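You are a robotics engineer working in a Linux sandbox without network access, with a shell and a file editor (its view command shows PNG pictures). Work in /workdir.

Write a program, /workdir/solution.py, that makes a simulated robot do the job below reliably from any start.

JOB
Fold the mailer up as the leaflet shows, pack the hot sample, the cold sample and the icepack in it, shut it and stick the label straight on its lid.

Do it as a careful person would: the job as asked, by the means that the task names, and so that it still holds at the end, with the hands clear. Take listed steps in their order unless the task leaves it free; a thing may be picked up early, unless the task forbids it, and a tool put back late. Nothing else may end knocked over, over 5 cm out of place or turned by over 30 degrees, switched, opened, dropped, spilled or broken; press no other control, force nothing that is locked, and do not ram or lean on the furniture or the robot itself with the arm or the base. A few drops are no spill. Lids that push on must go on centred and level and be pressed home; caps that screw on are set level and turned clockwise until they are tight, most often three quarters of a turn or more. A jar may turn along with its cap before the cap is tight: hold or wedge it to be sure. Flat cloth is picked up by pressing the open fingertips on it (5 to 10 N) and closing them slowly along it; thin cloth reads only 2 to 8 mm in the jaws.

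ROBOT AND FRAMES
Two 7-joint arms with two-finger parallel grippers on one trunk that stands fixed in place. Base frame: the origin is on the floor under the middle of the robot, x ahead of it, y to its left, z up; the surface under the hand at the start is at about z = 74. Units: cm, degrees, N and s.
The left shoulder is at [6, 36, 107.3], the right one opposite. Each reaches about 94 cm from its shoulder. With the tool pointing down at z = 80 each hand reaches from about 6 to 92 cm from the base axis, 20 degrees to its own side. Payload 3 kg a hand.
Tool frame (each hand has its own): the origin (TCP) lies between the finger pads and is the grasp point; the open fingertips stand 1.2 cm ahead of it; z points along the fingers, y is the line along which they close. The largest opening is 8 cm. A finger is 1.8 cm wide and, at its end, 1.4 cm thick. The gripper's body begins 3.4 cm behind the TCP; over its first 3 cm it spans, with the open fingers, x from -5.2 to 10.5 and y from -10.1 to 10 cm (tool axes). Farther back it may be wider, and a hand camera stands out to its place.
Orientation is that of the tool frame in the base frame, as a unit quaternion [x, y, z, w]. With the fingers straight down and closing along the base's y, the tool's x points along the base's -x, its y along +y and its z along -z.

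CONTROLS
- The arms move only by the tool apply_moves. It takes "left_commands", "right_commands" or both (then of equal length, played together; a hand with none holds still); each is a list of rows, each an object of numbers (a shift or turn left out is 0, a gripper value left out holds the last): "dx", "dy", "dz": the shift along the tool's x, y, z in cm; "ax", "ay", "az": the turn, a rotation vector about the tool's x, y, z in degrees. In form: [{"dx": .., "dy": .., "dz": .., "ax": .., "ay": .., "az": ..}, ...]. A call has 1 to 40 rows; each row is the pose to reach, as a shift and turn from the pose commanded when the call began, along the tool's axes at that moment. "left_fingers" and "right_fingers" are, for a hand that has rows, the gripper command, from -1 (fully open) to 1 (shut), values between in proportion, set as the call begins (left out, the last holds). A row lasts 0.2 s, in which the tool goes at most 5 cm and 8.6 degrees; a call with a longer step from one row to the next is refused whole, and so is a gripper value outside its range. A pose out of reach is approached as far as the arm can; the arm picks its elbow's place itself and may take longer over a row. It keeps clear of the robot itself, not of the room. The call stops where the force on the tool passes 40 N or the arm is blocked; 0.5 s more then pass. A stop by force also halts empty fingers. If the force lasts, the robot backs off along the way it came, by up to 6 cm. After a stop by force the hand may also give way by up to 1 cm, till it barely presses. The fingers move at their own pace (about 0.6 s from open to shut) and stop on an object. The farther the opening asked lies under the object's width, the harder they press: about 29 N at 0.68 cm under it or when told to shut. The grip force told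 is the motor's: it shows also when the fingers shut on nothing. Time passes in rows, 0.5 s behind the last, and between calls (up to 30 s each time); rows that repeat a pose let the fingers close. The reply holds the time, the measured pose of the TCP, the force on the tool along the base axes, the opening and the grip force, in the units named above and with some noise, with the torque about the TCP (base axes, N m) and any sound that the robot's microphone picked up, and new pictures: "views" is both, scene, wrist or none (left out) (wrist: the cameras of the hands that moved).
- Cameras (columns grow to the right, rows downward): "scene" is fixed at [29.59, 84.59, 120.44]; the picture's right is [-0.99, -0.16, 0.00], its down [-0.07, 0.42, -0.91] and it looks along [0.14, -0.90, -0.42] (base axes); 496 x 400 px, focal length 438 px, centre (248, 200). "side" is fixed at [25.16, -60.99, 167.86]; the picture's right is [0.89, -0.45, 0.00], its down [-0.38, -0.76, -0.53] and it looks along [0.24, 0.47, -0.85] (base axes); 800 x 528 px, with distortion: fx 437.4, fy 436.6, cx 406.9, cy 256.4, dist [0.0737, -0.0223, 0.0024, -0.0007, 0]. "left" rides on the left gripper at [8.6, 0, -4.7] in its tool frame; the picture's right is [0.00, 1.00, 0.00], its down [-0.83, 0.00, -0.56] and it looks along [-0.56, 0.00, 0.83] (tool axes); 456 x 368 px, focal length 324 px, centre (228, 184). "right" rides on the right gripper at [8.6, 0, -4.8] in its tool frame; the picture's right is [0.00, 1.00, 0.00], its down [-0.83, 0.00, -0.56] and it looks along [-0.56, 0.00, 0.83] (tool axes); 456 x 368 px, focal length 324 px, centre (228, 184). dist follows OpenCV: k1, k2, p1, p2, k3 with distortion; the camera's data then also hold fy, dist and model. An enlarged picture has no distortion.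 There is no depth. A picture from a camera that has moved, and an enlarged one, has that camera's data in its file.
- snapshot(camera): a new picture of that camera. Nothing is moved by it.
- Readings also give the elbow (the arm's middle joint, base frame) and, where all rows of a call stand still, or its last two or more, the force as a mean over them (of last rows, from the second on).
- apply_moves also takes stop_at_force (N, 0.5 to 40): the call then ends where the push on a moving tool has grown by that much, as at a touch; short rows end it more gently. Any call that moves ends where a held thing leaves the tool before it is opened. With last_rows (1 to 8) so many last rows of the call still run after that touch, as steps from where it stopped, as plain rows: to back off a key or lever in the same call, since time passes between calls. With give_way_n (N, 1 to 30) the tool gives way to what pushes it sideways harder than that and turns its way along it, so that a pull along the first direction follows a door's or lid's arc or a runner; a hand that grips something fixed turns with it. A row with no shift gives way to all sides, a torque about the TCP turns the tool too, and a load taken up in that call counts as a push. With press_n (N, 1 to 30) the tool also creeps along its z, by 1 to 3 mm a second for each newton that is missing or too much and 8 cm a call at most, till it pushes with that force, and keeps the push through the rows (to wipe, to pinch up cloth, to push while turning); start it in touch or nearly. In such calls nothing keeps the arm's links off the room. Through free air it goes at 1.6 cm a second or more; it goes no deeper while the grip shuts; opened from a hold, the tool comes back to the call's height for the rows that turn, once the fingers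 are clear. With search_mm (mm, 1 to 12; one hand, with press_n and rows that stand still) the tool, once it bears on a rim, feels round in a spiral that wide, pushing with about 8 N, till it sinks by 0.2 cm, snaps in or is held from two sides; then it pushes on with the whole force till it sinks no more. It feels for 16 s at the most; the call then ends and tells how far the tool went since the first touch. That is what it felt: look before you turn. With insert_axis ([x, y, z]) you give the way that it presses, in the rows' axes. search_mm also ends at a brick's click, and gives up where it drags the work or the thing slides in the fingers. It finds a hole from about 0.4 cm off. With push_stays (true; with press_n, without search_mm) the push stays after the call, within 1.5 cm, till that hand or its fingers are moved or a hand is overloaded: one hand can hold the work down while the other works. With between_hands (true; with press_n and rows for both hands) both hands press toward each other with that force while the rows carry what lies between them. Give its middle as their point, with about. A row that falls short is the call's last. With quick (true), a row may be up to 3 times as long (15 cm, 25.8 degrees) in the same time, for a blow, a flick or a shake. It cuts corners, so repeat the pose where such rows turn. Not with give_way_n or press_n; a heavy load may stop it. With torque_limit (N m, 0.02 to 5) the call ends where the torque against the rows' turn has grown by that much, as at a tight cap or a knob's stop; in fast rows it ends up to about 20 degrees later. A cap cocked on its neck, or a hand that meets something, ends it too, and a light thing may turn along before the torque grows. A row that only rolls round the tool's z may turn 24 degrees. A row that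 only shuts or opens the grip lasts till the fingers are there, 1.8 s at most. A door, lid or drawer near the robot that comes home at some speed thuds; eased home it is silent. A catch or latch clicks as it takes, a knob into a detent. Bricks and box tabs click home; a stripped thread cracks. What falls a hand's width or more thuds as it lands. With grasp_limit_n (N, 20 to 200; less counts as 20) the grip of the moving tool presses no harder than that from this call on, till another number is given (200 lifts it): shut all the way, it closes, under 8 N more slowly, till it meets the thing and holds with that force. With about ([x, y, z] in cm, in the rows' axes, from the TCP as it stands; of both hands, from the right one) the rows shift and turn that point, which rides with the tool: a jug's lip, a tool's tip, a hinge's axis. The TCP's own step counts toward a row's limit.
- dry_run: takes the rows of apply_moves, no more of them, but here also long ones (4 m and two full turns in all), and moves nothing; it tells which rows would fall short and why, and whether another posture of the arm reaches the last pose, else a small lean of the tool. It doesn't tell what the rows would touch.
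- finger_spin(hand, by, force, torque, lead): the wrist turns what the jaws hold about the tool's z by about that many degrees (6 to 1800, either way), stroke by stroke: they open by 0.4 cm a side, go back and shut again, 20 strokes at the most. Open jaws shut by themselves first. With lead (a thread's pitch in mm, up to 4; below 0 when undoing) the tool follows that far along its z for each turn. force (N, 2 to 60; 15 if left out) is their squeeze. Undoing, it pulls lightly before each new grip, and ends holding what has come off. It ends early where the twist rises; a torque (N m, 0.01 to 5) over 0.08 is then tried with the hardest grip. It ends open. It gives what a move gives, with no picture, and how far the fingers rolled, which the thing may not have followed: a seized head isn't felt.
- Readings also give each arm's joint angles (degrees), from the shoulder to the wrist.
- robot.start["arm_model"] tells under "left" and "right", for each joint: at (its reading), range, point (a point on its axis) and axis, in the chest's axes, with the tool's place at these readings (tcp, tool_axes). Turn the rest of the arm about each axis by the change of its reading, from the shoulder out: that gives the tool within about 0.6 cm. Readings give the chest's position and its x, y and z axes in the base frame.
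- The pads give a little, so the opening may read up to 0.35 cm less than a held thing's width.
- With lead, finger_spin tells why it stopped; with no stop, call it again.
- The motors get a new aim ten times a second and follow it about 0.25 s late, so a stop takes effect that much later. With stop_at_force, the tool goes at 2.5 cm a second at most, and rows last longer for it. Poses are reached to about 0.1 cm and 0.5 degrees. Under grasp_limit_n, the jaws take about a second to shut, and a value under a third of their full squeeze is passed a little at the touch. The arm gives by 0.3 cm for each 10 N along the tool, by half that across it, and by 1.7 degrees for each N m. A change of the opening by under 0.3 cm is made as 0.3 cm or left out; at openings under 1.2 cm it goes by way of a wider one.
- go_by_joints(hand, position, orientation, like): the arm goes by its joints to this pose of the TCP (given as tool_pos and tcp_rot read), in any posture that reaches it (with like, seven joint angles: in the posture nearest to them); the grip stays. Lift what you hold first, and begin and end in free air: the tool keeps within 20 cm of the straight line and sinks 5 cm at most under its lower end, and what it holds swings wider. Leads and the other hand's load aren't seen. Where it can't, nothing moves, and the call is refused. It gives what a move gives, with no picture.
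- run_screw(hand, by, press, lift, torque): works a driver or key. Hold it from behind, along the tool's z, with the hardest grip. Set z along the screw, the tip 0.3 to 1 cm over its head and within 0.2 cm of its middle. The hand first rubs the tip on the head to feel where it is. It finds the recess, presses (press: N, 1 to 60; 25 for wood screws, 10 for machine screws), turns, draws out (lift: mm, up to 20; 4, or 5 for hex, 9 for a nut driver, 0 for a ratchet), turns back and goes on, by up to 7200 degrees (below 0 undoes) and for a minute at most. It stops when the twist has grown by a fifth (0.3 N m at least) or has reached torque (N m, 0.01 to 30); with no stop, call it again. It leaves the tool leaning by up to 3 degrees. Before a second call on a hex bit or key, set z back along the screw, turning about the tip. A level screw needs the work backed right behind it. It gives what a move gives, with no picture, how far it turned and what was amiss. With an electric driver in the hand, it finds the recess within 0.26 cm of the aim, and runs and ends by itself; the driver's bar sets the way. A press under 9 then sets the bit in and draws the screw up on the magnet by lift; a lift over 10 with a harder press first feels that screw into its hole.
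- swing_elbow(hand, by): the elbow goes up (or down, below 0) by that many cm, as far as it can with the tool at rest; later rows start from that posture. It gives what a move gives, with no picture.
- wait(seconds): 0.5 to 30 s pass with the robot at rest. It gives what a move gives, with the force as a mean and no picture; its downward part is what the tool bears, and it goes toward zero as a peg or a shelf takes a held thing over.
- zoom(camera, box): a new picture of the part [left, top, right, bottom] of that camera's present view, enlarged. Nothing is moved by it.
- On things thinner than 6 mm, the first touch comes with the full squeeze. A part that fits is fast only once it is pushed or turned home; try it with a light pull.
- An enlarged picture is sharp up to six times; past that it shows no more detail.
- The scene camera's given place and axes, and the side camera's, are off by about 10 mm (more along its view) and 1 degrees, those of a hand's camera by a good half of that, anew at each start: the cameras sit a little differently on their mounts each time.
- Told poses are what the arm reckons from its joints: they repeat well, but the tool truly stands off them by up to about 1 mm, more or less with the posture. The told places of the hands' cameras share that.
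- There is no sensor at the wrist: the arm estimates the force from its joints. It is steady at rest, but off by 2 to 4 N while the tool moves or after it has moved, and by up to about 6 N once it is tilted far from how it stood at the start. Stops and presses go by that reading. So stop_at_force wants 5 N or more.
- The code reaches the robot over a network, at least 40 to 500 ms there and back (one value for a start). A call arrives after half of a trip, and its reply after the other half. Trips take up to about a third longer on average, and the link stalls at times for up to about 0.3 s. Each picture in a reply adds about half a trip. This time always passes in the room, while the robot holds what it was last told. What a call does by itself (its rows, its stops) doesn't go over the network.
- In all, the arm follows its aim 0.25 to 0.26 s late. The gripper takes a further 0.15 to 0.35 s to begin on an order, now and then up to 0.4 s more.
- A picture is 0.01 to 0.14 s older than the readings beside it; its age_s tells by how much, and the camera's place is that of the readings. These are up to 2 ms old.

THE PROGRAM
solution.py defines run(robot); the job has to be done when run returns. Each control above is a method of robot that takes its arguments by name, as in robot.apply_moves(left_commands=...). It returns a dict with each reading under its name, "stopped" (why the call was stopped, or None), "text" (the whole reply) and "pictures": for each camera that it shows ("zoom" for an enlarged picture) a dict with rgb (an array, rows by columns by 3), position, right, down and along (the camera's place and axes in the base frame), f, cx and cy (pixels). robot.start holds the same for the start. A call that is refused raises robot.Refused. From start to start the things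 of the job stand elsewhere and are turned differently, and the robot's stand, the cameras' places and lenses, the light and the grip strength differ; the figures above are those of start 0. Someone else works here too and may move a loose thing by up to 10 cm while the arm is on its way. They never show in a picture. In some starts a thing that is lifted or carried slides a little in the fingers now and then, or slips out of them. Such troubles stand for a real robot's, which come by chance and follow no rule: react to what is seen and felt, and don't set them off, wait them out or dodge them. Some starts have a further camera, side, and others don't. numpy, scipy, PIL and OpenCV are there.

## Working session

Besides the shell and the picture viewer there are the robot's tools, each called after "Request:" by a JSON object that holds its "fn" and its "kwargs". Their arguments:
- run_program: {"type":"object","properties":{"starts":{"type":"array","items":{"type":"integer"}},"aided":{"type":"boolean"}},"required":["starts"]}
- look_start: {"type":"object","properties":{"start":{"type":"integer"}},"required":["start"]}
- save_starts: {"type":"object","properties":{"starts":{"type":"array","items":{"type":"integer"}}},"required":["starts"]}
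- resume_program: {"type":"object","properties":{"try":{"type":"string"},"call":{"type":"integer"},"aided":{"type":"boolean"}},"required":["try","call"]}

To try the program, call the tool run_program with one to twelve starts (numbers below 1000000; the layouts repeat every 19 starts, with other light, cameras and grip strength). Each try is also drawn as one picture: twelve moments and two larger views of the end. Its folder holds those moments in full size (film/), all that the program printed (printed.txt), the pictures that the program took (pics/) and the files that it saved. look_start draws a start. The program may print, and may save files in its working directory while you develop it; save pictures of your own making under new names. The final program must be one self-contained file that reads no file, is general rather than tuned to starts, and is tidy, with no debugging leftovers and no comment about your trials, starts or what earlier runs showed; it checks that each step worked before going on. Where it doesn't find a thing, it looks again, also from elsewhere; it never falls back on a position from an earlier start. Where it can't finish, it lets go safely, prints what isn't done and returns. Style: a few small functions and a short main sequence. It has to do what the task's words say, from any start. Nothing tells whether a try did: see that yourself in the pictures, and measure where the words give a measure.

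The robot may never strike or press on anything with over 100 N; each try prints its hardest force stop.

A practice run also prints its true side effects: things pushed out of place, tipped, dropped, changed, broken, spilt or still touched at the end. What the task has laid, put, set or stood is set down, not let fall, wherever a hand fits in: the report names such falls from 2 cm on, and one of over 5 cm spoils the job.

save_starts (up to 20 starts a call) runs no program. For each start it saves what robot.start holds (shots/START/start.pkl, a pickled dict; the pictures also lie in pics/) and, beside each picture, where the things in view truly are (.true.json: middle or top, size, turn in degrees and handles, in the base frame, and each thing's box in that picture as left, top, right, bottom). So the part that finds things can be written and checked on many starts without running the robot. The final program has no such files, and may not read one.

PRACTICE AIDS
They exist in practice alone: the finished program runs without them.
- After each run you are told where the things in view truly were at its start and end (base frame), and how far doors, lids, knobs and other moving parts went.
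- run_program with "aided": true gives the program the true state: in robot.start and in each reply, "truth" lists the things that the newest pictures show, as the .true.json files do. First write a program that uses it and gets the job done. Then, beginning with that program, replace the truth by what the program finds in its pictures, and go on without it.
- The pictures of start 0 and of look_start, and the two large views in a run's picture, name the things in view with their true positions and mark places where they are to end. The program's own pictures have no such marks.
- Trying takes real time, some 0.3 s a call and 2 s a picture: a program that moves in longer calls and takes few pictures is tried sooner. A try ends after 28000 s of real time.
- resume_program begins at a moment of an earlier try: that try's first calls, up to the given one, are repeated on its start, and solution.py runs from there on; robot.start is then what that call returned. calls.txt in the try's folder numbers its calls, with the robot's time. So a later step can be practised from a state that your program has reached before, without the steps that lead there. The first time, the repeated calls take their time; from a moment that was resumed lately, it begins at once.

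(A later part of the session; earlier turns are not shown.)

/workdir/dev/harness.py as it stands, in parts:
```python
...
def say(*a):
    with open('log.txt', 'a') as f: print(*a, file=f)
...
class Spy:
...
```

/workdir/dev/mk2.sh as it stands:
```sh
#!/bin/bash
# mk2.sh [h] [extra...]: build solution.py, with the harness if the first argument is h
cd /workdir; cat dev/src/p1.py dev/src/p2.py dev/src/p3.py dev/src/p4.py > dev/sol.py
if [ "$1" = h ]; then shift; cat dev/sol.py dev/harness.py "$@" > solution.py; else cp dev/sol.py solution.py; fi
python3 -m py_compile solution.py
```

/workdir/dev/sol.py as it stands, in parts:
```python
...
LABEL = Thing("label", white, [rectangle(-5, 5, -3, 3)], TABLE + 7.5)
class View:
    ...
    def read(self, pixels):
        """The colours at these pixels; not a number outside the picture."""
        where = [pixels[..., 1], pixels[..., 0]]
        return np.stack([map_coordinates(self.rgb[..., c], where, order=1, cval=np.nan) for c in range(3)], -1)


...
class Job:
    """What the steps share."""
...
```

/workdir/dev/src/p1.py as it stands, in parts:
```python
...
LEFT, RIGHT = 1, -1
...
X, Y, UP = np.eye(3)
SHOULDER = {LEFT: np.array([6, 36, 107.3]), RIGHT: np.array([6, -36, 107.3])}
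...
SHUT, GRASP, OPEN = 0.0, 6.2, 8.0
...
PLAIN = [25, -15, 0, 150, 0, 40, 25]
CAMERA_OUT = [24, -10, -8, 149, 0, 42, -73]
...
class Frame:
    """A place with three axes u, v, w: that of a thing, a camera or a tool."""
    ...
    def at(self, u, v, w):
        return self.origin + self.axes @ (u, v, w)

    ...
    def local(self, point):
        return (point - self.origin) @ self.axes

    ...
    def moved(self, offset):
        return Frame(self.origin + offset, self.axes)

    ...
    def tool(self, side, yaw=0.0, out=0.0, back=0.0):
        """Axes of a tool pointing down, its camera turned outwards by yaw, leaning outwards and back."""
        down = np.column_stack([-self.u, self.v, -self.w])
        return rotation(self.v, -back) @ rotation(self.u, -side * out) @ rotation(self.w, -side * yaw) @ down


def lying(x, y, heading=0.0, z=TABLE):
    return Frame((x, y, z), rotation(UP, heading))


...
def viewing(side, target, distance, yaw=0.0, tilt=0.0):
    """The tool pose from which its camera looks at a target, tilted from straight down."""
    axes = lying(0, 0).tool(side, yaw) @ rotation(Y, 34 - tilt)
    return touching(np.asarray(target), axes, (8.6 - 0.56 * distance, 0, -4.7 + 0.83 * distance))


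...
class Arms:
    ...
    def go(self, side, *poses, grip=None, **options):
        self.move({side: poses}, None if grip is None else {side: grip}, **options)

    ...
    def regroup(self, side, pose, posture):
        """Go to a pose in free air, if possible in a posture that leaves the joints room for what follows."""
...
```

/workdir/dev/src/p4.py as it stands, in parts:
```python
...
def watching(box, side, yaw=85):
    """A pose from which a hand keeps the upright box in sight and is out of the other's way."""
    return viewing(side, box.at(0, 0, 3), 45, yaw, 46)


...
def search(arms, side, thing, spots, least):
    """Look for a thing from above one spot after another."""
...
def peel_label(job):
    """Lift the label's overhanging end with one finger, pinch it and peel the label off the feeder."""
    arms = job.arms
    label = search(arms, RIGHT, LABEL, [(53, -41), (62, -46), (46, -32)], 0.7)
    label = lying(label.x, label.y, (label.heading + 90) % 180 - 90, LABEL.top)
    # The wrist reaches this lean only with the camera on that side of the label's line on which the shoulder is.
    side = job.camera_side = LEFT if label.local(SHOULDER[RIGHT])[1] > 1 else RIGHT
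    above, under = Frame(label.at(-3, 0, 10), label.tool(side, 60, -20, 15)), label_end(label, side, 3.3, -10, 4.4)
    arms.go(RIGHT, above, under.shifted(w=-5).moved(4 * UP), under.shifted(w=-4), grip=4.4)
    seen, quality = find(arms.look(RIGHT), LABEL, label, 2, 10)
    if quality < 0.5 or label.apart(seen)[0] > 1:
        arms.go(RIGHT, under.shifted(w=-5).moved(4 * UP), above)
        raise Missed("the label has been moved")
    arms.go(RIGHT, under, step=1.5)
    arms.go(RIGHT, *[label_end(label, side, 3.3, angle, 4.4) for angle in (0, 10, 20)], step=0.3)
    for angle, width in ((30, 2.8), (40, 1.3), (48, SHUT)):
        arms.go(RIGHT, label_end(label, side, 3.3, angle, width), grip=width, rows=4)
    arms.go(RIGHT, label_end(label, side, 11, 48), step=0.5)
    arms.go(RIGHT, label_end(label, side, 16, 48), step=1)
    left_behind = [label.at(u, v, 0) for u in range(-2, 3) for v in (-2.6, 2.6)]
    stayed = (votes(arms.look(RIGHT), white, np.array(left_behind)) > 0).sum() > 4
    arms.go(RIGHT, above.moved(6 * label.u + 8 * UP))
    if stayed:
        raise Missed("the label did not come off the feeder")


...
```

```bash
cd /workdir; python3 - <<'E'
import re,glob
f=sorted(glob.glob('runs/*/log.txt'))[-1]; print(f)
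for l in open(f):
    if l.startswith(('CASE','REF')): print('\n'+l.strip())
    m=re.search(r'R\* F\[[^]]*\] o\S+ q(\[[^]]*\]) e(\S+)',l)
    if m: print(m[1].replace(' ','')+m[2]+('!!' if '!!' in l else ''),end=' ')
E
```

```text
runs/127_start69/log.txt

CASE 1 46.3 -3.8 3
[23,-20,-20,147,-8,52,6]-40 [32,-2,-10,135,0,46,-181]-33 [-69,30,94,133,-37,56,-154]-47 [-41,25,75,146,-130,36,-133]-40 [-31,35,65,148,-137,45,-128]-40 [-32,35,66,147,-135,43,-130]-41 [-33,34,65,145,-128,36,-136]-41 [-32,34,62,142,-116,28,-147]-41 [-33,37,60,140,-91,24,-172]-42 [-38,48,65,136,-61,36,-199]-46 [-38,50,65,135,-59,38,-202]-46 [-38,49,65,137,-60,37,-200]-46 [-38,48,65,138,-61,35,-199]-46 [-38,46,65,140,-63,33,-196]-46 [-53,46,86,142,-54,46,-201]-50 [32,11,3,131,-1,38,-58]-28 
CASE 1 46 -10 5
[21,-19,-26,145,-10,53,-2]-40 [36,-5,-20,139,-3,46,-188]-35 [-72,68,100,132,-67,83,-145]-61 [-68,67,83,157,-138,57,-166]-60 [-63,68,72,158,-149,59,-160]-59 [-63,67,73,158,-146,58,-161]-59 [-64,68,75,156,-136,55,-166]-59 [-63,68,76,152,-124,52,-173]-59 [-62,68,77,148,-105,51,-185]-59 [-59,72,77,141,-82,58,-198]-58 [-58,73,76,139,-78,60,-200]-58 [-59,72,76,140,-80,59,-199]-58 [-59,72,76,142,-81,58,-198]-58 [-60,71,76,144,-83,57,-197]-59 [-66,70,92,146,-70,64,-199]-60 [27,7,2,138,-1,36,-65]-30 
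CASE 1 46 6 -5
[19,-23,-1,151,0,52,23]-38 [21,2,12,131,0,48,-162]-31 [-52,28,88,129,-35,55,-138]-43 [-13,29,63,135,-112,48,-134]-33 [-6,38,57,136,-119,54,-127]-31 [-7,37,58,135,-118,52,-128]-32 [-10,38,58,134,-112,46,-134]-33 [-13,39,59,132,-103,40,-143]-34 [-18,45,60,129,-88,36,-159]-37 [-23,55,64,126,-67,40,-180]-40 [-23,57,64,124,-64,42,-182]-40 [-23,56,64,126,-65,41,-181]-40 [-23,55,64,127,-66,40,-179]-40 [-22,54,64,128,-68,39,-177]-40 [-32,49,79,130,-57,47,-182]-42 [50,19,-8,119,4,42,-45]-23 
CASE 1 50 -6 6
[29,-11,-28,137,-6,52,-1]-39 [26,4,-8,128,1,48,-189]-32 [-62,28,84,126,-35,56,-164]-46 [-44,30,72,142,-135,32,-139]-43 [-38,40,64,145,-143,40,-135]-44 [-38,38,64,144,-141,38,-137]-44 [-37,37,62,142,-132,31,-143]-44 [-35,36,58,139,-117,23,-155]-43 [-34,37,56,138,-85,21,-185]-43 [-40,49,64,133,-58,38,-209]-47 [-42,55,67,131,-60,44,-209]-49 [-42,54,67,132,-61,43,-208]-49 [-43,53,67,134,-63,41,-206]-49 [-43,52,67,135,-64,40,-205]-49 [-55,54,85,137,-57,53,-207]-52 [29,14,2,126,0,39,-65]-28 
CASE -1 46 -10 5
[22,-19,-27,145,-11,52,-2]-41 [32,-5,-17,138,-2,46,-38]-35 [32,2,4,150,-103,32,40]-30 [33,11,6,150,-111,35,52]-28 [32,11,5,150,-109,34,50]-28 [31,10,4,148,-102,28,39]-28 [29,11,3,147,-87,23,22]-29 [28,12,3,147,-54,21,-12]-29 [19,16,14,141,-22,34,-44]-29 [18,17,15,138,-19,36,-47]-29 [18,16,14,140,-20,35,-45]-29 [19,16,14,142,-21,34,-43]-29 [20,15,14,143,-22,32,-42]-29 [18,0,18,144,-11,45,-51]-31 [28,7,1,138,0,36,-66]-30 
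CASE -1 46 6 -5
[18,-24,0,151,0,53,24]-38 [23,2,10,131,0,48,-12]-31 [42,18,13,128,-74,51,33]-23 [46,26,11,127,-77,49,40]-20 [46,25,11,127,-76,48,38]-20 [42,24,12,127,-70,45,30]-21 [38,24,15,126,-60,42,19]-22 [30,26,20,124,-44,41,0]-23 [21,31,27,118,-25,48,-20]-24 [20,33,28,115,-23,50,-23]-24 [21,32,28,116,-24,49,-21]-24 [21,32,28,118,-24,48,-20]-24 [22,31,28,119,-25,47,-18]-24 [18,20,32,119,-17,56,-24]-26 [50,19,-8,119,4,42,-45]-23 
```

```bash
cd /workdir; python3 - <<'E'
import glob,re,numpy as np
seen=set()
for f in sorted(glob.glob('runs/1[01]*/log.txt')+glob.glob('runs/09[5-9]*/log.txt'),reverse=True):
    L=[l for l in open(f) if 'peel_label' in l and ' R* ' in l]
    if len(L)<8: continue
    k=int(f.split('start')[1].split('/')[0])%19
    m=[re.search(r'LAB(\[[^]]*\])/(\S+)/',l) for l in L]; m=[x for x in m if x]
    if k in seen or not m: continue
    seen.add(k); c=eval(m[0][1]); h=np.radians(float(m[0][2])+90); v=-(6-c[0])*np.sin(h)+(-36-c[1])*np.cos(h)
    qs=[eval(re.search(r'R\* F\[[^]]*\] o\S+ q(\[[^]]*\])',l)[1]) for l in L]
    print(f[5:-8],c[:2],round(np.degrees(h)),'v %.1f'%v,' '.join(f'{q[4]}/{q[5]}/{q[6]}' for q in (qs[1],qs[2],qs[-3],qs[-2],qs[-1])), 'q4',max(q[3] for q in qs), '!!'*any('reach' in l for l in L))
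E
```

```text
114_start44 [63.1, -39.0] 2 v 5.0 128/23/-43 132/24/-44 118/17/-29 106/14/-17 37/45/22 q4 137 
114_start41 [58.4, -32.2] -20 v -21.5 -104/28/43 -109/26/48 -97/25/30 -89/25/20 -31/50/-9 q4 144 
114_start1 [56.6, -38.3] -20 v -15.1 -117/26/48 -123/24/54 -108/21/34 -99/20/22 -33/46/-14 q4 148 
111_start37 [63.4, -36.2] -23 v -22.2 -100/24/39 -105/21/44 -92/21/26 -84/22/15 -28/51/-13 q4 136 
111_start35 [46.2, -41.2] -25 v -12.3 -118/32/53 -126/32/61 -112/27/39 -103/25/27 -38/47/-7 q4 165 
111_start31 [58.8, -52.1] 25 v 36.9 82/48/-38 88/46/-40 78/45/-28 74/44/-21 33/64/-8 q4 134 
111_start30 [60.5, -36.8] -20 v -17.9 -111/24/44 -116/21/50 -102/20/30 -93/20/19 -30/48/-15 q4 141 
111_start29 [54.8, -34.1] -8 v -8.7 -129/24/53 -134/24/59 -120/19/40 -110/17/26 -36/43/-17 q4 151 
111_start28 [48.4, -36.0] -2 v -1.5 -148/25/62 -154/27/70 -141/17/50 -130/13/36 -40/39/-21 q4 162 
111_start27 [53.0, -35.6] 7 v 5.3 134/26/-54 138/30/-55 126/19/-41 116/15/-30 34/40/20 q4 154 
111_start21 [47.0, -46.6] 16 v 21.5 97/37/-48 107/42/-52 92/30/-36 82/26/-25 25/50/5 q4 160 
111_start19 [46.8, -46.4] 24 v 26.1 86/43/-48 96/46/-53 82/36/-36 73/34/-25 25/54/-3 q4 157 
100_start5 [58.7, -43.6] -31 v -20.6 -103/26/43 -109/24/48 -96/23/29 -88/24/19 -30/49/-11 q4 143 
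100_start4 [46.3, -32.1] -10 v -10.8 -121/31/54 -128/32/61 -115/25/40 -105/22/27 -37/46/-10 q4 165 
100_start17 [53.2, -39.8] 9 v 11.1 121/30/-49 127/34/-51 114/23/-37 105/19/-26 32/44/15 q4 154 
100_start15 [54.4, -31.8] -25 v -24.3 -97/34/45 -103/32/49 -92/31/33 -86/31/23 -31/53/-2 q4 149 
100_start14 [53.4, -43.9] -16 v -5.5 -136/23/56 -142/23/64 -127/17/43 -116/14/28 -37/41/-19 q4 152 
100_start13 [62.8, -41.4] -8 v -2.6 -141/14/58 -144/14/63 -130/6/46 -116/3/31 -27/39/-32 q4 134 
```

```bash
cd /workdir; python3 - <<'E'
p='dev/src/p4.py'; s=open(p).read()
old='''    arms.go(RIGHT, above.moved(6 * label.u + 8 * UP))
'''
new='''    arms.regroup(RIGHT, above.moved(6 * label.u + 8 * UP), PLAIN)
'''
assert old in s; open(p,'w').write(s.replace(old,new))
E
cat > dev/e77.py <<'E'

WATCH = ()
def run(robot):
    spy = Spy(robot); job = spy.job = Job(spy); arms = job.arms; job.attempt = 0
    G = globals(); G['votes'] = lambda *a: np.zeros(3); G['find'] = lambda v, t, l, *a: (l, 1); arms.look = lambda *s: []
    job.box = lying(46, 0, 0); real = arms.regroup
    arms.regroup(LEFT, watching(job.box, LEFT), CAMERA_OUT)
    for old, x, y, v in [(1, 64, -33, 0.9), (0, 64, -33, 0.9), (0, 64, -33, 1.1), (0, 66, -33, -2), (0, 56, -33, 0.9), (0, 46, -33, 0.9), (0, 46, -33, 1.1)]:
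        d = np.hypot(x - 6, y + 36); h = np.degrees(np.arctan2(y + 36, x - 6) + np.arcsin(v / d)); lab = lying(x, y, h, LABEL.top)
        say('CASE', old, x, y, round(h), round(lab.local(SHOULDER[RIGHT])[1], 1))
        def search(arms, side, thing, *a):
            arms.go(side, viewing(side, (53, -41, thing.top), 36, 0, 5), grip=OPEN); return lab
        G['search'] = search
        real(RIGHT, Frame(job.box.at(0, -30, 28), job.box.tool(RIGHT)), PLAIN)
        arms.regroup = (lambda s, p, q: arms.go(s, p)) if old else real
        try: peel_label(job)
        except Trouble as e: print('FAILED', old, x, y, v, e)
E
dev/mk2.sh h dev/e77.py
cat > /tmp/q.py <<'E'
import re,glob
f=sorted(glob.glob('/workdir/runs/*/log.txt'))[-1]; print(f)
for l in open(f):
    if l.startswith(('CASE','REF')): print('\n'+l.strip())
    m=re.search(r'R\* F\[[^]]*\] o\S+ q(\[[^]]*\]) e(\S+)',l)
    if m: q=eval(m[1]); print(f'{q[4]}/{q[5]}/{q[6]}'+('!!' if '!!' in l else ''),end=' ')
E
```

```text
(no output)
```

Request:
{"fn": "run_program", "kwargs": {"starts": [69], "aided": true}}

```text
start 69: the program ran to its end; ended at 161 s after 78 calls; force stops 0; side effects: none; picture: runs/128_start69/film.png
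truly, at the start (base frame, cm): mailer middle [52.4, -16.1, 74.1], turned -83.0 degrees; hot sample middle [49.0, 26.9, 75.2], turned -117.0 degrees; mailer inside top [52.8, -16.0, 74.3], turned -83.0 degrees; cold sample middle [55.9, 23.8, 75.2], turned -114.0 degrees; icepack middle [62.7, 20.6, 75.2], turned -111.0 degrees; label middle [58.8, -52.1, 81.5], turned -65.0 degrees; sample tray middle [55.9, 23.8, 74.4], turned -114.0 degrees; mailer left inner wall middle [50.1, 4.2, 74.1], turned to 0.0 degrees (shut 90.0, open 0.0); mailer left back ear middle [59.9, -2.5, 74.1], turned to 0.0 degrees (shut 90.0, open 0.0); mailer left wall top middle [50.5, 0.8, 74.1], turned to 0.0 degrees (shut 90.0, open 0.0); mailer left lid wing middle [69.0, -2.6, 74.1], turned to 0.0 degrees (shut 90.0, open 0.0); mailer left outer wall middle [50.9, -2.7, 74.1], turned to -0.0 degrees (shut 90.0, open 0.0); mailer right back ear middle [62.7, -27.6, 74.1], turned to 0.0 degrees (shut 90.0, open 0.0); mailer right outer wall middle [54.0, -29.5, 74.1], turned to -0.0 degrees (shut 90.0, open 0.0); mailer right wall top middle [54.4, -33.0, 74.1], turned to 0.0 degrees (shut 90.0, open 0.0); mailer right inner wall middle [54.8, -36.4, 74.1], turned to 0.0 degrees (shut 90.0, open 0.0)
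truly, at the end (base frame, cm): mailer middle [52.4, -16.1, 74.1], turned -83.0 degrees; hot sample middle [49.0, 26.9, 75.2], turned -117.0 degrees; mailer inside top [52.8, -16.0, 74.3], turned -83.0 degrees; cold sample middle [55.9, 23.8, 75.2], turned -114.0 degrees; icepack middle [62.7, 20.6, 75.2], turned -111.0 degrees; label middle [58.8, -52.1, 81.5], turned -65.0 degrees; mailer right front ear middle [45.0, -29.6, 74.1], turned to -0.0 degrees (shut 90.0, open 0.0); mailer right wall top middle [54.4, -33.0, 74.1], turned to 0.0 degrees (shut 90.0, open 0.0); mailer right outer wall middle [54.0, -29.5, 74.1], turned to -0.0 degrees (shut 90.0, open 0.0); mailer right inner wall middle [54.8, -36.4, 74.1], turned to 0.0 degrees (shut 90.0, open 0.0); mailer right back ear middle [62.7, -27.6, 74.1], turned to 0.0 degrees (shut 90.0, open 0.0); mailer front wall middle [43.5, -17.1, 74.1], turned to 0.0 degrees (shut 90.0, open 0.0); label feeder middle [61.8, -50.7, 77.7], turned -65.0 degrees; mailer back wall middle [61.4, -15.0, 74.1], turned to -0.0 degrees (shut 90.0, open 0.0); sample tray middle [55.9, 23.8, 74.4], turned -114.0 degrees; mailer right lid wing middle [71.6, -25.5, 74.1], turned to 0.0 degrees (shut 90.0, open 0.0)
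truly, parts that move: mailer left inner wall turns from 90 (shut) to 0 (open) degrees: 0 at the start, 0 to 0 on the way, 0 at the end; mailer left back ear turns from 90 (shut) to 0 (open) degrees: 0 at the start, 0 to 0 on the way, 0 at the end; mailer left wall top turns from 90 (shut) to 0 (open) degrees: 0 at the start, 0 to 0 on the way, 0 at the end; mailer left lid wing turns from 90 (shut) to 0 (open) degrees: 0 at the start, 0 to 0 on the way, 0 at the end; mailer left outer wall turns from 90 (shut) to 0 (open) degrees: -0 at the start, -0 to -0 on the way, -0 at the end; mailer right back ear turns from 90 (shut) to 0 (open) degrees: 0 at the start, 0 to 0 on the way, 0 at the end; mailer right outer wall turns from 90 (shut) to 0 (open) degrees: -0 at the start, -0 to -0 on the way, -0 at the end; mailer right wall top turns from 90 (shut) to 0 (open) degrees: 0 at the start, 0 to 0 on the way, 0 at the end
```

```bash
python3 /tmp/q.py
```

```text
/workdir/runs/128_start69/log.txt

CASE 1 64 -33 4 0.9
-5/52/12 0/98/-6 -147/14/60 -149/14/63 -147/13/60 -148/13/60 -148/13/60 -148/14/61 -135/6/47 -122/1/33 -26/37/-36 
CASE 0 64 -33 4 0.9
-5/52/13 0/98/-7 -147/14/60 -150/14/63 -148/12/60 -148/12/61 -148/13/61 -148/13/61 -136/6/47 -121/1/32 -41/43/-26 
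CASE 0 64 -33 4 1.1
-5/52/12 0/98/-6 137/19/-46 139/20/-46 137/19/-44 137/19/-45 137/19/-45 138/19/-45 125/13/-32 112/10/-19 36/41/27 
CASE 0 66 -33 1 -2.0
-5/52/12 0/98/-7 -140/13/56 -142/13/59 -140/11/56 -140/12/57 -141/12/57 -141/12/57 -126/5/41 -111/0/26 -42/46/-23 
CASE 0 56 -33 4 0.9
-5/52/13 0/98/-6 -150/20/63 -154/21/68 -152/19/65 -153/19/65 -153/19/65 -153/20/66 -142/12/51 -129/8/36 -38/38/-26 
CASE 0 46 -33 6 0.9
-5/52/13 0/98/-7 -153/26/64 -158/28/71 -156/25/68 -156/26/68 -156/26/68 -156/26/68 -146/17/52 -134/12/38 -46/40/-20 
CASE 0 46 -33 6 1.1
-5/52/13 0/98/-7 148/24/-65 151/30/-64 149/26/-63 150/26/-64 150/27/-64 150/27/-64 143/15/-56 135/9/-46 29/35/29 
```

```bash
cd /workdir; grep -H "!!" runs/1[012]*/log.txt | grep -i "force" | grep -v "feel:" | sed -e 's/ box\[.*tilt[0-9]*//' | cut -c1-330 | tail -20; for s in 124_start61 124_start64 125_start72; do echo $s; grep -i -n "stop\|force" runs/$s/calls.txt runs/$s/printed.txt | head -3; done; head -3 runs/125_start72/calls.txt
```

```text
runs/100_start4/log.txt:  27 t=60.2 shove:576 square_up:591 L* F[-2, 2, 0] o0.0/0 q[15, 26, 10, 142, -21, 12, 99] e29 R* F[0, 1, -1] o0.0/19 q[29, 26, -1, 143, 1, 11, -28] e-26   !!['stopped in row 21 (left hand): the force on the tool passed its limit at 40 N (the readings are from after the stop); the commanded pose is now the
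runs/100_start8/log.txt:  232 t=409.5 tuck_in:1020 shut_lid:1034 L* F[-2, -1, -5] o6.97/1 q[35, 17, -13, 148, 111, 64, 6] e28 R* F[0, 1, 1] o6.97/0 q[34, 17, -12, 148, 112, 63, 4] e-28 Liw=99 Lwing=101 Low=90 Lwt=80 lid=64 Riw=97 Rwing=103 Row=90 Rwt=82 tuck=67  !!['stopped in row 2 (right hand): the force on the tool passed its
runs/101_start10/log.txt:  11 t=101.8 fold_left_ears:739 L F[0, -1, 0] o2.46/0 R* F[2, -1, 3] o0.29/43 q[65, 18, -18, 147, 120, 23, -160] e-21 B=60 F=83 Rbe=78 Rfe=80  !!['stopped in row 2 (right hand): the force on the tool passed its limit at 40 N (the readings are from after the stop); the commanded pose is now the measured o
runs/101_start10/log.txt:  12 t=102.7 fold_left_ears:739 L* F[-1, -1, 1] o2.46/0 q[26, -11, -10, 158, -8, 27, -68] e36 R* F[1, -2, 2] o0.29/43 q[65, 18, -18, 147, 121, 23, -160] e-21 B=60 F=83 Rbe=78 Rfe=80  !!['stopped in row 1 (right hand): the force on the tool passed its limit at 40 N (the readings are from after the stop); 
runs/102_start10/log.txt:  3 t=108.0  L* F[2, 1, 3] o2.96/0 q[20, 20, 3, 139, 62, 29, -107] e29 R F[0, 0, 4] o0.29/43 F=84 Rbe=78 Rfe=80  !!['stopped in row 1 (left hand): the force on the tool passed its limit at 40 N (the readings are from after the stop); the commanded pose is now the measured one']
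runs/102_start10/log.txt:  4 t=109.3  L* F[1, 2, 0] o2.96/0 q[23, 19, 4, 141, 66, 23, -100] e28 R F[1, -2, 2] o0.29/43 F=83 Rbe=78 Rfe=80  !!['stopped in row 2 (left hand): the force on the tool passed its limit at 41 N (the readings are from after the stop); the commanded pose is now the measured one']
runs/102_start10/log.txt:  7 t=112.4  L* F[0, -1, 0] o2.96/0 q[37, 20, -1, 144, 57, 9, -65] e25 R F[1, -2, 2] o0.29/43 F=83 Rbe=78 Rfe=80  !!['stopped in row 1 (left hand): the force on the tool passed its limit at 40 N (the readings are from after the stop); the commanded pose is now the measured one']
runs/109_start11/log.txt:  66 t=358.5 draw_away:884 pick_up:897 L* F[-2, 1, -3] o0.16/0 q[-76, -48, 110, 146, 102, 53, -46] e10 R F[-1, 1, 1] o8.0/0 B=89 F=90 Lbe=90 Lfe=90 Liw=94 Low=90 Lwt=86 lid=-19 tuck=61  !!['stopped in row 11 (left hand): the force on the tool passed its limit at 40 N (the readings are from after the stop
runs/111_start27/log.txt:  250 t=513.7 peel_label:1149 L F[1, -2, 2] o7.02/0 R* F[1, 0, 0] o0.16/2 q[19, 9, -19, 150, 136, 27, -53] e-34 B=91 F=89 Lwing=102 Low=90 Lwt=83 lid=91 Riw=96 Row=90 Rwt=83  LAB[53.6, -35.5, 82.9]/-82.0/0 !!['stopped in row 1 (right hand): the force on the tool passed its limit at 40 N (the readings are
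runs/111_start28/log.txt:  16 t=24.8 shove:586 square_up:601 L* F[2, 0, 0] o0.0/19 q[23, 27, 4, 140, -7, 13, -52] e27 R* F[-2, 0, 3] o0.0/26 q[31, 26, -2, 142, 3, 12, -59] e-25   !!['stopped in row 3 (right hand): the force on the tool passed its limit at 40 N (the readings are from after the stop); the commanded pose is now the
runs/111_start37/log.txt:  16 t=32.8 shove:586 square_up:601 L* F[-3, 1, 1] o0.77/5 q[22, 34, 1, 126, -2, 21, 60] e27 R* F[0, -2, -1] o0.0/22 q[34, 34, -9, 126, 13, 21, -1] e-24   !!['stopped in row 39 (left hand): the force on the tool passed its limit at 40 N (the readings are from after the stop); the commanded pose is now th
runs/112_start26/log.txt:  17 t=38.7 shove:593 square_up:608 L* F[0, 1, 2] o0.0/21 q[14, 30, 9, 135, -16, 16, 73] e29 R* F[0, -1, -1] o0.0/0 q[38, 30, -10, 134, 17, 17, 8] e-23   !!['stopped in row 25 (right hand): the force on the tool passed its limit at 40 N (the readings are from after the stop); the commanded pose is now th
runs/114_start41/log.txt:  16 t=31.6 shove:593 square_up:608 L* F[0, 0, 0] o0.0/21 q[18, 34, 5, 126, -8, 21, -26] e28 R* F[1, 1, 1] o0.0/23 q[22, 34, 0, 126, -1, 21, 49] e-27   !!['stopped in row 20 (left hand): the force on the tool passed its limit at 40 N (the readings are from after the stop); the commanded pose is now the m
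runs/120_start41/log.txt:  156 t=645.7 reach_down:907 pick_up:938 L* F[0, 0, 1] o8.01/0 q[-124, -26, 137, 151, 64, 20, -141] e23 R F[0, 1, 0] o7.99/0 Lbe=90 Lfe=90 Liw=98 Low=90 Lwt=81 Rwt=82 tuck=61  !!['stopped in row 3 (left hand): the force on the tool passed its limit at 40 N (the readings are from after the stop); the comm
runs/121_start41/log.txt:  8 t=361.7 draw:895 pick_up:942 L* F[0, -1, 0] o0.55/3 q[-50, 34, 41, 137, -54, 26, -69] e50 R F[0, 1, 0] o7.99/0 Lbe=90 Lfe=90 Liw=98 Low=90 Lwt=81 Rwt=82 tuck=61  !!['stopped in row 17 (left hand): the force on the tool passed its limit at 40 N (the readings are from after the stop); the commanded pos
runs/121_start41/log.txt:  21 t=391.9 draw:895 pick_up:942 L* F[-2, 2, 2] o0.0/0 q[-138, -32, 143, 137, 49, 25, -141] e25 R F[1, 1, 0] o7.99/0 Lbe=90 Lfe=90 Liw=98 Low=90 Lwt=81 Rwt=82 tuck=61  !!['stopped in row 17 (left hand): the force on the tool passed its limit at 40 N (the readings are from after the stop); the commanded 
runs/121_start41/log.txt:  34 t=420.0 draw:895 pick_up:942 L* F[2, 0, 1] o0.24/0 q[-137, -32, 143, 137, 50, 25, -142] e24 R F[0, 1, 0] o7.99/0 Lbe=90 Lfe=90 Liw=98 Low=90 Lwt=81 Rwt=82 tuck=61  !!['stopped in row 17 (left hand): the force on the tool passed its limit at 40 N (the readings are from after the stop); the commanded 
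runs/121_start41/log.txt:  47 t=449.3 draw:895 pick_up:942 L* F[0, -1, 0] o0.99/0 q[-136, -32, 142, 137, 51, 25, -143] e24 R F[0, 1, 0] o7.99/0 Lbe=90 Lfe=90 Liw=98 Low=90 Lwt=81 Rwt=82 tuck=61  !!['stopped in row 16 (left hand): the force on the tool passed its limit at 40 N (the readings are from after the stop); the commanded
runs/121_start41/log.txt:  60 t=477.3 draw:895 pick_up:942 L* F[1, 0, 0] o0.99/0 q[-137, -32, 143, 137, 49, 24, -141] e25 R F[1, 0, 0] o7.99/0 Lbe=90 Lfe=90 Liw=98 Low=90 Lwt=81 Rwt=82 tuck=61  !!['stopped in row 17 (left hand): the force on the tool passed its limit at 40 N (the readings are from after the stop); the commanded 
runs/121_start41/log.txt:  73 t=506.0 draw:895 pick_up:942 L* F[0, 0, 4] o0.99/0 q[-136, -33, 142, 135, 50, 26, -141] e24 R F[1, 1, 0] o7.99/0 Lbe=90 Lfe=90 Liw=98 Low=90 Lwt=81 Rwt=82 tuck=61  !!['stopped in row 18 (left hand): the force on the tool passed its limit at 40 N (the readings are from after the stop); the commanded 
124_start61
124_start64
125_start72
1 2.0 s apply_moves
2 2.1 s snapshot
3 2.4 s snapshot
```

```bash
cd /workdir; cat > dev/e78.py <<'E'

WATCH = ()
def overview(job): return {}
E
dev/mk2.sh h dev/e78.py; diff <(cat dev/src_124/*.py) dev/sol.py
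```

```text
33a34,35
> # With the right elbow out and the camera turned inwards, the wrist stays bent one way however the hand leans back.
> ELBOW_OUT = [-40, 35, 80, 134, -45, 60, -160]
1194c1196
<     arms.go(RIGHT, above.moved(6 * label.u + 8 * UP))
---
>     arms.regroup(RIGHT, above.moved(6 * label.u + 8 * UP), PLAIN)
1207a1210,1211
>     if side == LEFT:
>         arms.regroup(RIGHT, arms.aim[RIGHT], ELBOW_OUT)
```

```bash
cd /workdir; dev/mk2.sh; cp -r dev/src dev/src_129; awk 'length>120' solution.py | wc -l; grep -c "harness\|pickle\|open(" solution.py; wc -l solution.py
```

```text
0
0
1290 solution.py
```

Request:
{"fn": "run_program", "kwargs": {"starts": [83,84,85,86,87,88,89,90,91,92,93,94]}}

```text
start 83: the program ran to its end; ended at 483 s after 253 calls; force stops 0; side effects: none; picture: runs/129_start83/film.png
truly, at the start (base frame, cm): mailer middle [51.4, -0.5, 74.1], turned -23.0 degrees; hot sample middle [43.2, 47.7, 75.2], turned -141.0 degrees; mailer inside top [51.6, -0.2, 74.3], turned -23.0 degrees; cold sample middle [48.2, 42.1, 75.2], turned -138.0 degrees; icepack middle [53.2, 36.5, 75.2], turned -135.0 degrees; label middle [57.3, -32.7, 81.5], turned -103.0 degrees; sample tray middle [48.2, 42.1, 74.4], turned -138.0 degrees; mailer left front ear middle [36.4, -3.9, 74.1], turned to -0.0 degrees (shut 90.0, open 0.0); mailer left outer wall middle [39.0, 4.7, 74.1], turned to -0.0 degrees (shut 90.0, open 0.0); mailer front wall middle [48.0, -8.9, 74.1], turned to 0.0 degrees (shut 90.0, open 0.0); mailer left wall top middle [35.8, 6.0, 74.1], turned to 0.0 degrees (shut 90.0, open 0.0); mailer tuck flap middle [61.7, 23.9, 74.1], turned to -0.0 degrees (shut 90.0, open 0.0); mailer left lid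 wing middle [47.8, 20.5, 74.1], turned to 0.0 degrees (shut 90.0, open 0.0); mailer left inner wall middle [32.6, 7.4, 74.1], turned to 0.0 degrees (shut 90.0, open 0.0); mailer left back ear middle [43.3, 12.6, 74.1], turned to 0.0 degrees (shut 90.0, open 0.0); mailer back wall middle [55.0, 7.8, 74.1], turned to -0.0 degrees (shut 90.0, open 0.0)
truly, at the end (base frame, cm): mailer middle [46.2, 0.0, 74.1], turned -90.0 degrees; hot sample middle [46.6, -5.2, 75.1], turned 1.0 degrees; mailer inside top [46.6, 0.0, 74.3], turned -90.0 degrees; cold sample middle [46.5, -0.2, 75.1], turned -1.0 degrees; icepack middle [46.1, 4.9, 75.1], turned 0.0 degrees; label middle [46.9, -2.0, 80.4], turned -90.0 degrees; mailer right wall top middle [46.2, -10.1, 80.5], turned to 83.3 degrees (shut 90.0, open 0.0); mailer left wall top middle [46.2, 10.0, 80.5], turned to 82.6 degrees (shut 90.0, open 0.0); mailer right outer wall middle [46.2, -10.4, 77.3], turned to 89.6 degrees (shut 90.0, open 0.0); mailer left outer wall middle [46.2, 10.3, 77.3], turned to 89.6 degrees (shut 90.0, open 0.0); mailer right lid wing middle [46.3, -8.7, 77.9], turned to 103.1 degrees (shut 90.0, open 0.0); mailer right front ear middle [42.9, -10.1, 77.2], turned to 89.5 degrees (shut 90.0, open 0.0); mailer right inner wall middle [46.2, -9.7, 77.4], turned to 96.0 degrees (shut 90.0, open 0.0); mailer left lid wing middle [46.3, 8.7, 77.9], turned to 100.2 degrees (shut 90.0, open 0.0); mailer left inner wall middle [46.2, 9.6, 77.4], turned to 96.7 degrees (shut 90.0, open 0.0); mailer left front ear middle [42.9, 10.0, 77.2], turned to 89.5 degrees (shut 90.0, open 0.0)
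truly, parts that move: mailer left front ear turns from 90 (shut) to 0 (open) degrees: -0 at the start, -0 to 167 on the way, 89.5 at the end; mailer left outer wall turns from 90 (shut) to 0 (open) degrees: -0 at the start, -3.3 to 90.4 on the way, 89.6 at the end; mailer front wall turns from 90 (shut) to 0 (open) degrees: 0 at the start, 0 to 92.3 on the way, 89.3 at the end; mailer left wall top turns from 90 (shut) to 0 (open) degrees: 0 at the start, 0 to 99.4 on the way, 82.6 at the end; mailer tuck flap turns from 90 (shut) to 0 (open) degrees: -0 at the start, -0.5 to 118.7 on the way, 88.3 at the end; mailer left lid wing turns from 90 (shut) to 0 (open) degrees: 0 at the start, -0.9 to 172 on the way, 100.2 at the end; mailer left inner wall turns from 90 (shut) to 0 (open) degrees: 0 at the start, 0 to 110.7 on the way, 96.7 at the end; mailer left back ear turns from 90 (shut) to 0 (open) degrees: 0 at the start, -0.1 to 159.8 on the way, 89.5 at the end

start 84: the program ran to its end; ended at 567 s after 262 calls; force stops 0; side effects: none; picture: runs/129_start84/film.png
truly, at the start (base frame, cm): mailer middle [41.1, 2.6, 74.1], turned -116.0 degrees; hot sample middle [59.9, 36.3, 75.2], turned 69.0 degrees; mailer inside top [41.5, 2.4, 74.3], turned -116.0 degrees; cold sample middle [52.8, 38.7, 75.2], turned 72.0 degrees; icepack middle [45.7, 41.1, 75.2], turned 75.0 degrees; label middle [53.0, -35.6, 81.5], turned -83.0 degrees; sample tray middle [52.8, 38.7, 74.4], turned 72.0 degrees; mailer right lid wing middle [52.4, -15.6, 74.1], turned to 0.0 degrees (shut 90.0, open 0.0); mailer right back ear middle [43.7, -12.6, 74.1], turned to 0.0 degrees (shut 90.0, open 0.0); mailer lid middle [57.3, -5.2, 74.1], turned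 to -0.0 degrees (shut 90.0, open 0.0); mailer back wall middle [49.3, -1.3, 74.1], turned to -0.0 degrees (shut 90.0, open 0.0); mailer tuck flap middle [65.0, -8.9, 74.1], turned to -0.0 degrees (shut 90.0, open 0.0); mailer right outer wall middle [35.3, -9.6, 74.1], turned to -0.0 degrees (shut 90.0, open 0.0); mailer left inner wall middle [50.0, 21.0, 74.1], turned to 0.0 degrees (shut 90.0, open 0.0); mailer right wall top middle [33.8, -12.7, 74.1], turned to 0.0 degrees (shut 90.0, open 0.0); mailer left lid wing middle [62.4, 5.2, 74.1], turned to 0.0 degrees (shut 90.0, open 0.0)
truly, at the end (base frame, cm): mailer middle [46.3, 0.3, 74.1], turned -92.0 degrees; hot sample middle [46.4, -4.9, 75.1], turned 178.0 degrees; mailer inside top [46.7, 0.3, 74.3], turned -92.0 degrees; cold sample middle [46.3, 0.4, 75.1], turned 179.0 degrees; icepack middle [46.3, 5.6, 75.1], turned 179.0 degrees; label middle [46.2, -1.7, 80.4], turned -92.0 degrees; mailer right wall top middle [46.1, -9.7, 80.5], turned to 82.3 degrees (shut 90.0, open 0.0); mailer left wall top middle [46.6, 10.3, 80.5], turned to 80.9 degrees (shut 90.0, open 0.0); mailer right outer wall middle [46.1, -10.1, 77.3], turned to 89.6 degrees (shut 90.0, open 0.0); mailer left outer wall middle [46.6, 10.6, 77.3], turned to 89.6 degrees (shut 90.0, open 0.0); mailer right lid wing middle [46.2, -8.4, 77.9], turned to 103.1 degrees (shut 90.0, open 0.0); mailer right inner wall middle [46.1, -9.3, 77.4], turned to 97.0 degrees (shut 90.0, open 0.0); mailer right front ear middle [42.8, -9.6, 77.2], turned to 89.5 degrees (shut 90.0, open 0.0); mailer left front ear middle [43.3, 10.4, 77.2], turned to 89.5 degrees (shut 90.0, open 0.0); mailer left lid wing middle [46.7, 9.0, 77.9], turned to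 101.2 degrees (shut 90.0, open 0.0); mailer left inner wall middle [46.6, 9.9, 77.5], turned to 98.4 degrees (shut 90.0, open 0.0)
truly, parts that move: mailer right lid wing turns from 90 (shut) to 0 (open) degrees: 0 at the start, -1.1 to 172 on the way, 103.1 at the end; mailer right back ear turns from 90 (shut) to 0 (open) degrees: 0 at the start, 0 to 152.8 on the way, 89.5 at the end; mailer lid turns from 90 (shut) to 0 (open) degrees: -0 at the start, -39.8 to 91.5 on the way, 91.4 at the end; mailer back wall turns from 90 (shut) to 0 (open) degrees: -0 at the start, -0 to 138.1 on the way, 90.9 at the end; mailer tuck flap turns from 90 (shut) to 0 (open) degrees: -0 at the start, -0.1 to 118.8 on the way, 88.2 at the end; mailer right outer wall turns from 90 (shut) to 0 (open) degrees: -0 at the start, -1.2 to 90.4 on the way, 89.6 at the end; mailer left inner wall turns from 90 (shut) to 0 (open) degrees: 0 at the start, 0 to 110 on the way, 98.4 at the end; mailer right wall top turns from 90 (shut) to 0 (open) degrees: 0 at the start, 0 to 99.2 on the way, 82.3 at the end

start 85: the program ran to its end; ended at 477 s after 253 calls; force stops 1, the hardest at 40 N; side effects: none; picture: runs/129_start85/film.png
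truly, at the start (base frame, cm): mailer middle [40.4, 1.6, 74.1], turned -109.0 degrees; hot sample middle [52.0, 47.3, 75.2], turned -161.0 degrees; mailer inside top [40.7, 1.4, 74.3], turned -109.0 degrees; cold sample middle [54.8, 40.3, 75.2], turned -158.0 degrees; icepack middle [57.5, 33.4, 75.2], turned -155.0 degrees; label middle [48.4, -36.0, 81.5], turned -92.0 degrees; sample box leaflet middle [80.8, -0.2, 87.3], turned -89.0 degrees; mailer tuck flap middle [65.3, -7.2, 74.1], turned to -0.0 degrees (shut 90.0, open 0.0); mailer lid middle [57.3, -4.4, 74.1], turned to -0.0 degrees (shut 90.0, open 0.0); mailer right lid wing middle [53.5, -15.3, 74.1], turned to 0.0 degrees (shut 90.0, open 0.0); mailer left lid wing middle [61.2, 6.5, 74.1], turned to 0.0 degrees (shut 90.0, open 0.0); mailer back wall middle [48.9, -1.4, 74.1], turned to -0.0 degrees (shut 90.0, open 0.0); sample tray middle [54.8, 40.3, 74.4], turned -158.0 degrees; mailer right back ear middle [44.6, -13.3, 74.1], turned to 0.0 degrees (shut 90.0, open 0.0); mailer left inner wall middle [47.1, 20.8, 74.1], turned to 0.0 degrees (shut 90.0, open 0.0); label feeder middle [51.7, -36.1, 77.7], turned -92.0 degrees
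truly, at the end (base frame, cm): mailer middle [45.7, 0.7, 74.1], turned -93.0 degrees; hot sample middle [45.3, -4.9, 75.1], turned 177.0 degrees; mailer inside top [46.1, 0.6, 74.3], turned -93.0 degrees; cold sample middle [45.4, 0.3, 75.1], turned 178.0 degrees; icepack middle [45.2, 5.4, 75.1], turned -1.0 degrees; label middle [45.7, -1.5, 80.4], turned -93.0 degrees; mailer left wall top middle [46.2, 10.7, 80.5], turned to 82.1 degrees (shut 90.0, open 0.0); mailer right wall top middle [45.2, -9.3, 80.5], turned to 82.7 degrees (shut 90.0, open 0.0); mailer left outer wall middle [46.2, 11.0, 77.3], turned to 89.6 degrees (shut 90.0, open 0.0); mailer left lid wing middle [46.2, 9.4, 77.9], turned to 100.3 degrees (shut 90.0, open 0.0); mailer left front ear middle [42.9, 10.8, 77.2], turned to 89.5 degrees (shut 90.0, open 0.0); mailer left inner wall middle [46.2, 10.3, 77.4], turned to 97.2 degrees (shut 90.0, open 0.0); mailer right outer wall middle [45.2, -9.7, 77.3], turned to 89.6 degrees (shut 90.0, open 0.0); mailer right inner wall middle [45.2, -9.0, 77.4], turned to 96.6 degrees (shut 90.0, open 0.0); mailer right lid wing middle [45.3, -8.0, 77.9], turned to 103.1 degrees (shut 90.0, open 0.0); mailer left back ear middle [49.4, 10.5, 77.1], turned to 89.5 degrees (shut 90.0, open 0.0)
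truly, parts that move: mailer tuck flap turns from 90 (shut) to 0 (open) degrees: -0 at the start, -0.2 to 118.5 on the way, 88.3 at the end; mailer lid turns from 90 (shut) to 0 (open) degrees: -0 at the start, -40.1 to 91.5 on the way, 91.3 at the end; mailer right lid wing turns from 90 (shut) to 0 (open) degrees: 0 at the start, -1 to 172 on the way, 103.1 at the end; mailer left lid wing turns from 90 (shut) to 0 (open) degrees: 0 at the start, -1.1 to 172 on the way, 100.3 at the end; mailer back wall turns from 90 (shut) to 0 (open) degrees: -0 at the start, -0 to 138.3 on the way, 91 at the end; mailer right back ear turns from 90 (shut) to 0 (open) degrees: 0 at the start, 0 to 153.8 on the way, 89.5 at the end; mailer left inner wall turns from 90 (shut) to 0 (open) degrees: 0 at the start, 0 to 103.8 on the way, 97.2 at the end; mailer left wall top turns from 90 (shut) to 0 (open) degrees: 0 at the start, 0 to 99.4 on the way, 82.1 at the end

start 86: the program ran to its end; ended at 524 s after 267 calls; force stops 0; side effects: none; picture: runs/129_start86/film.png
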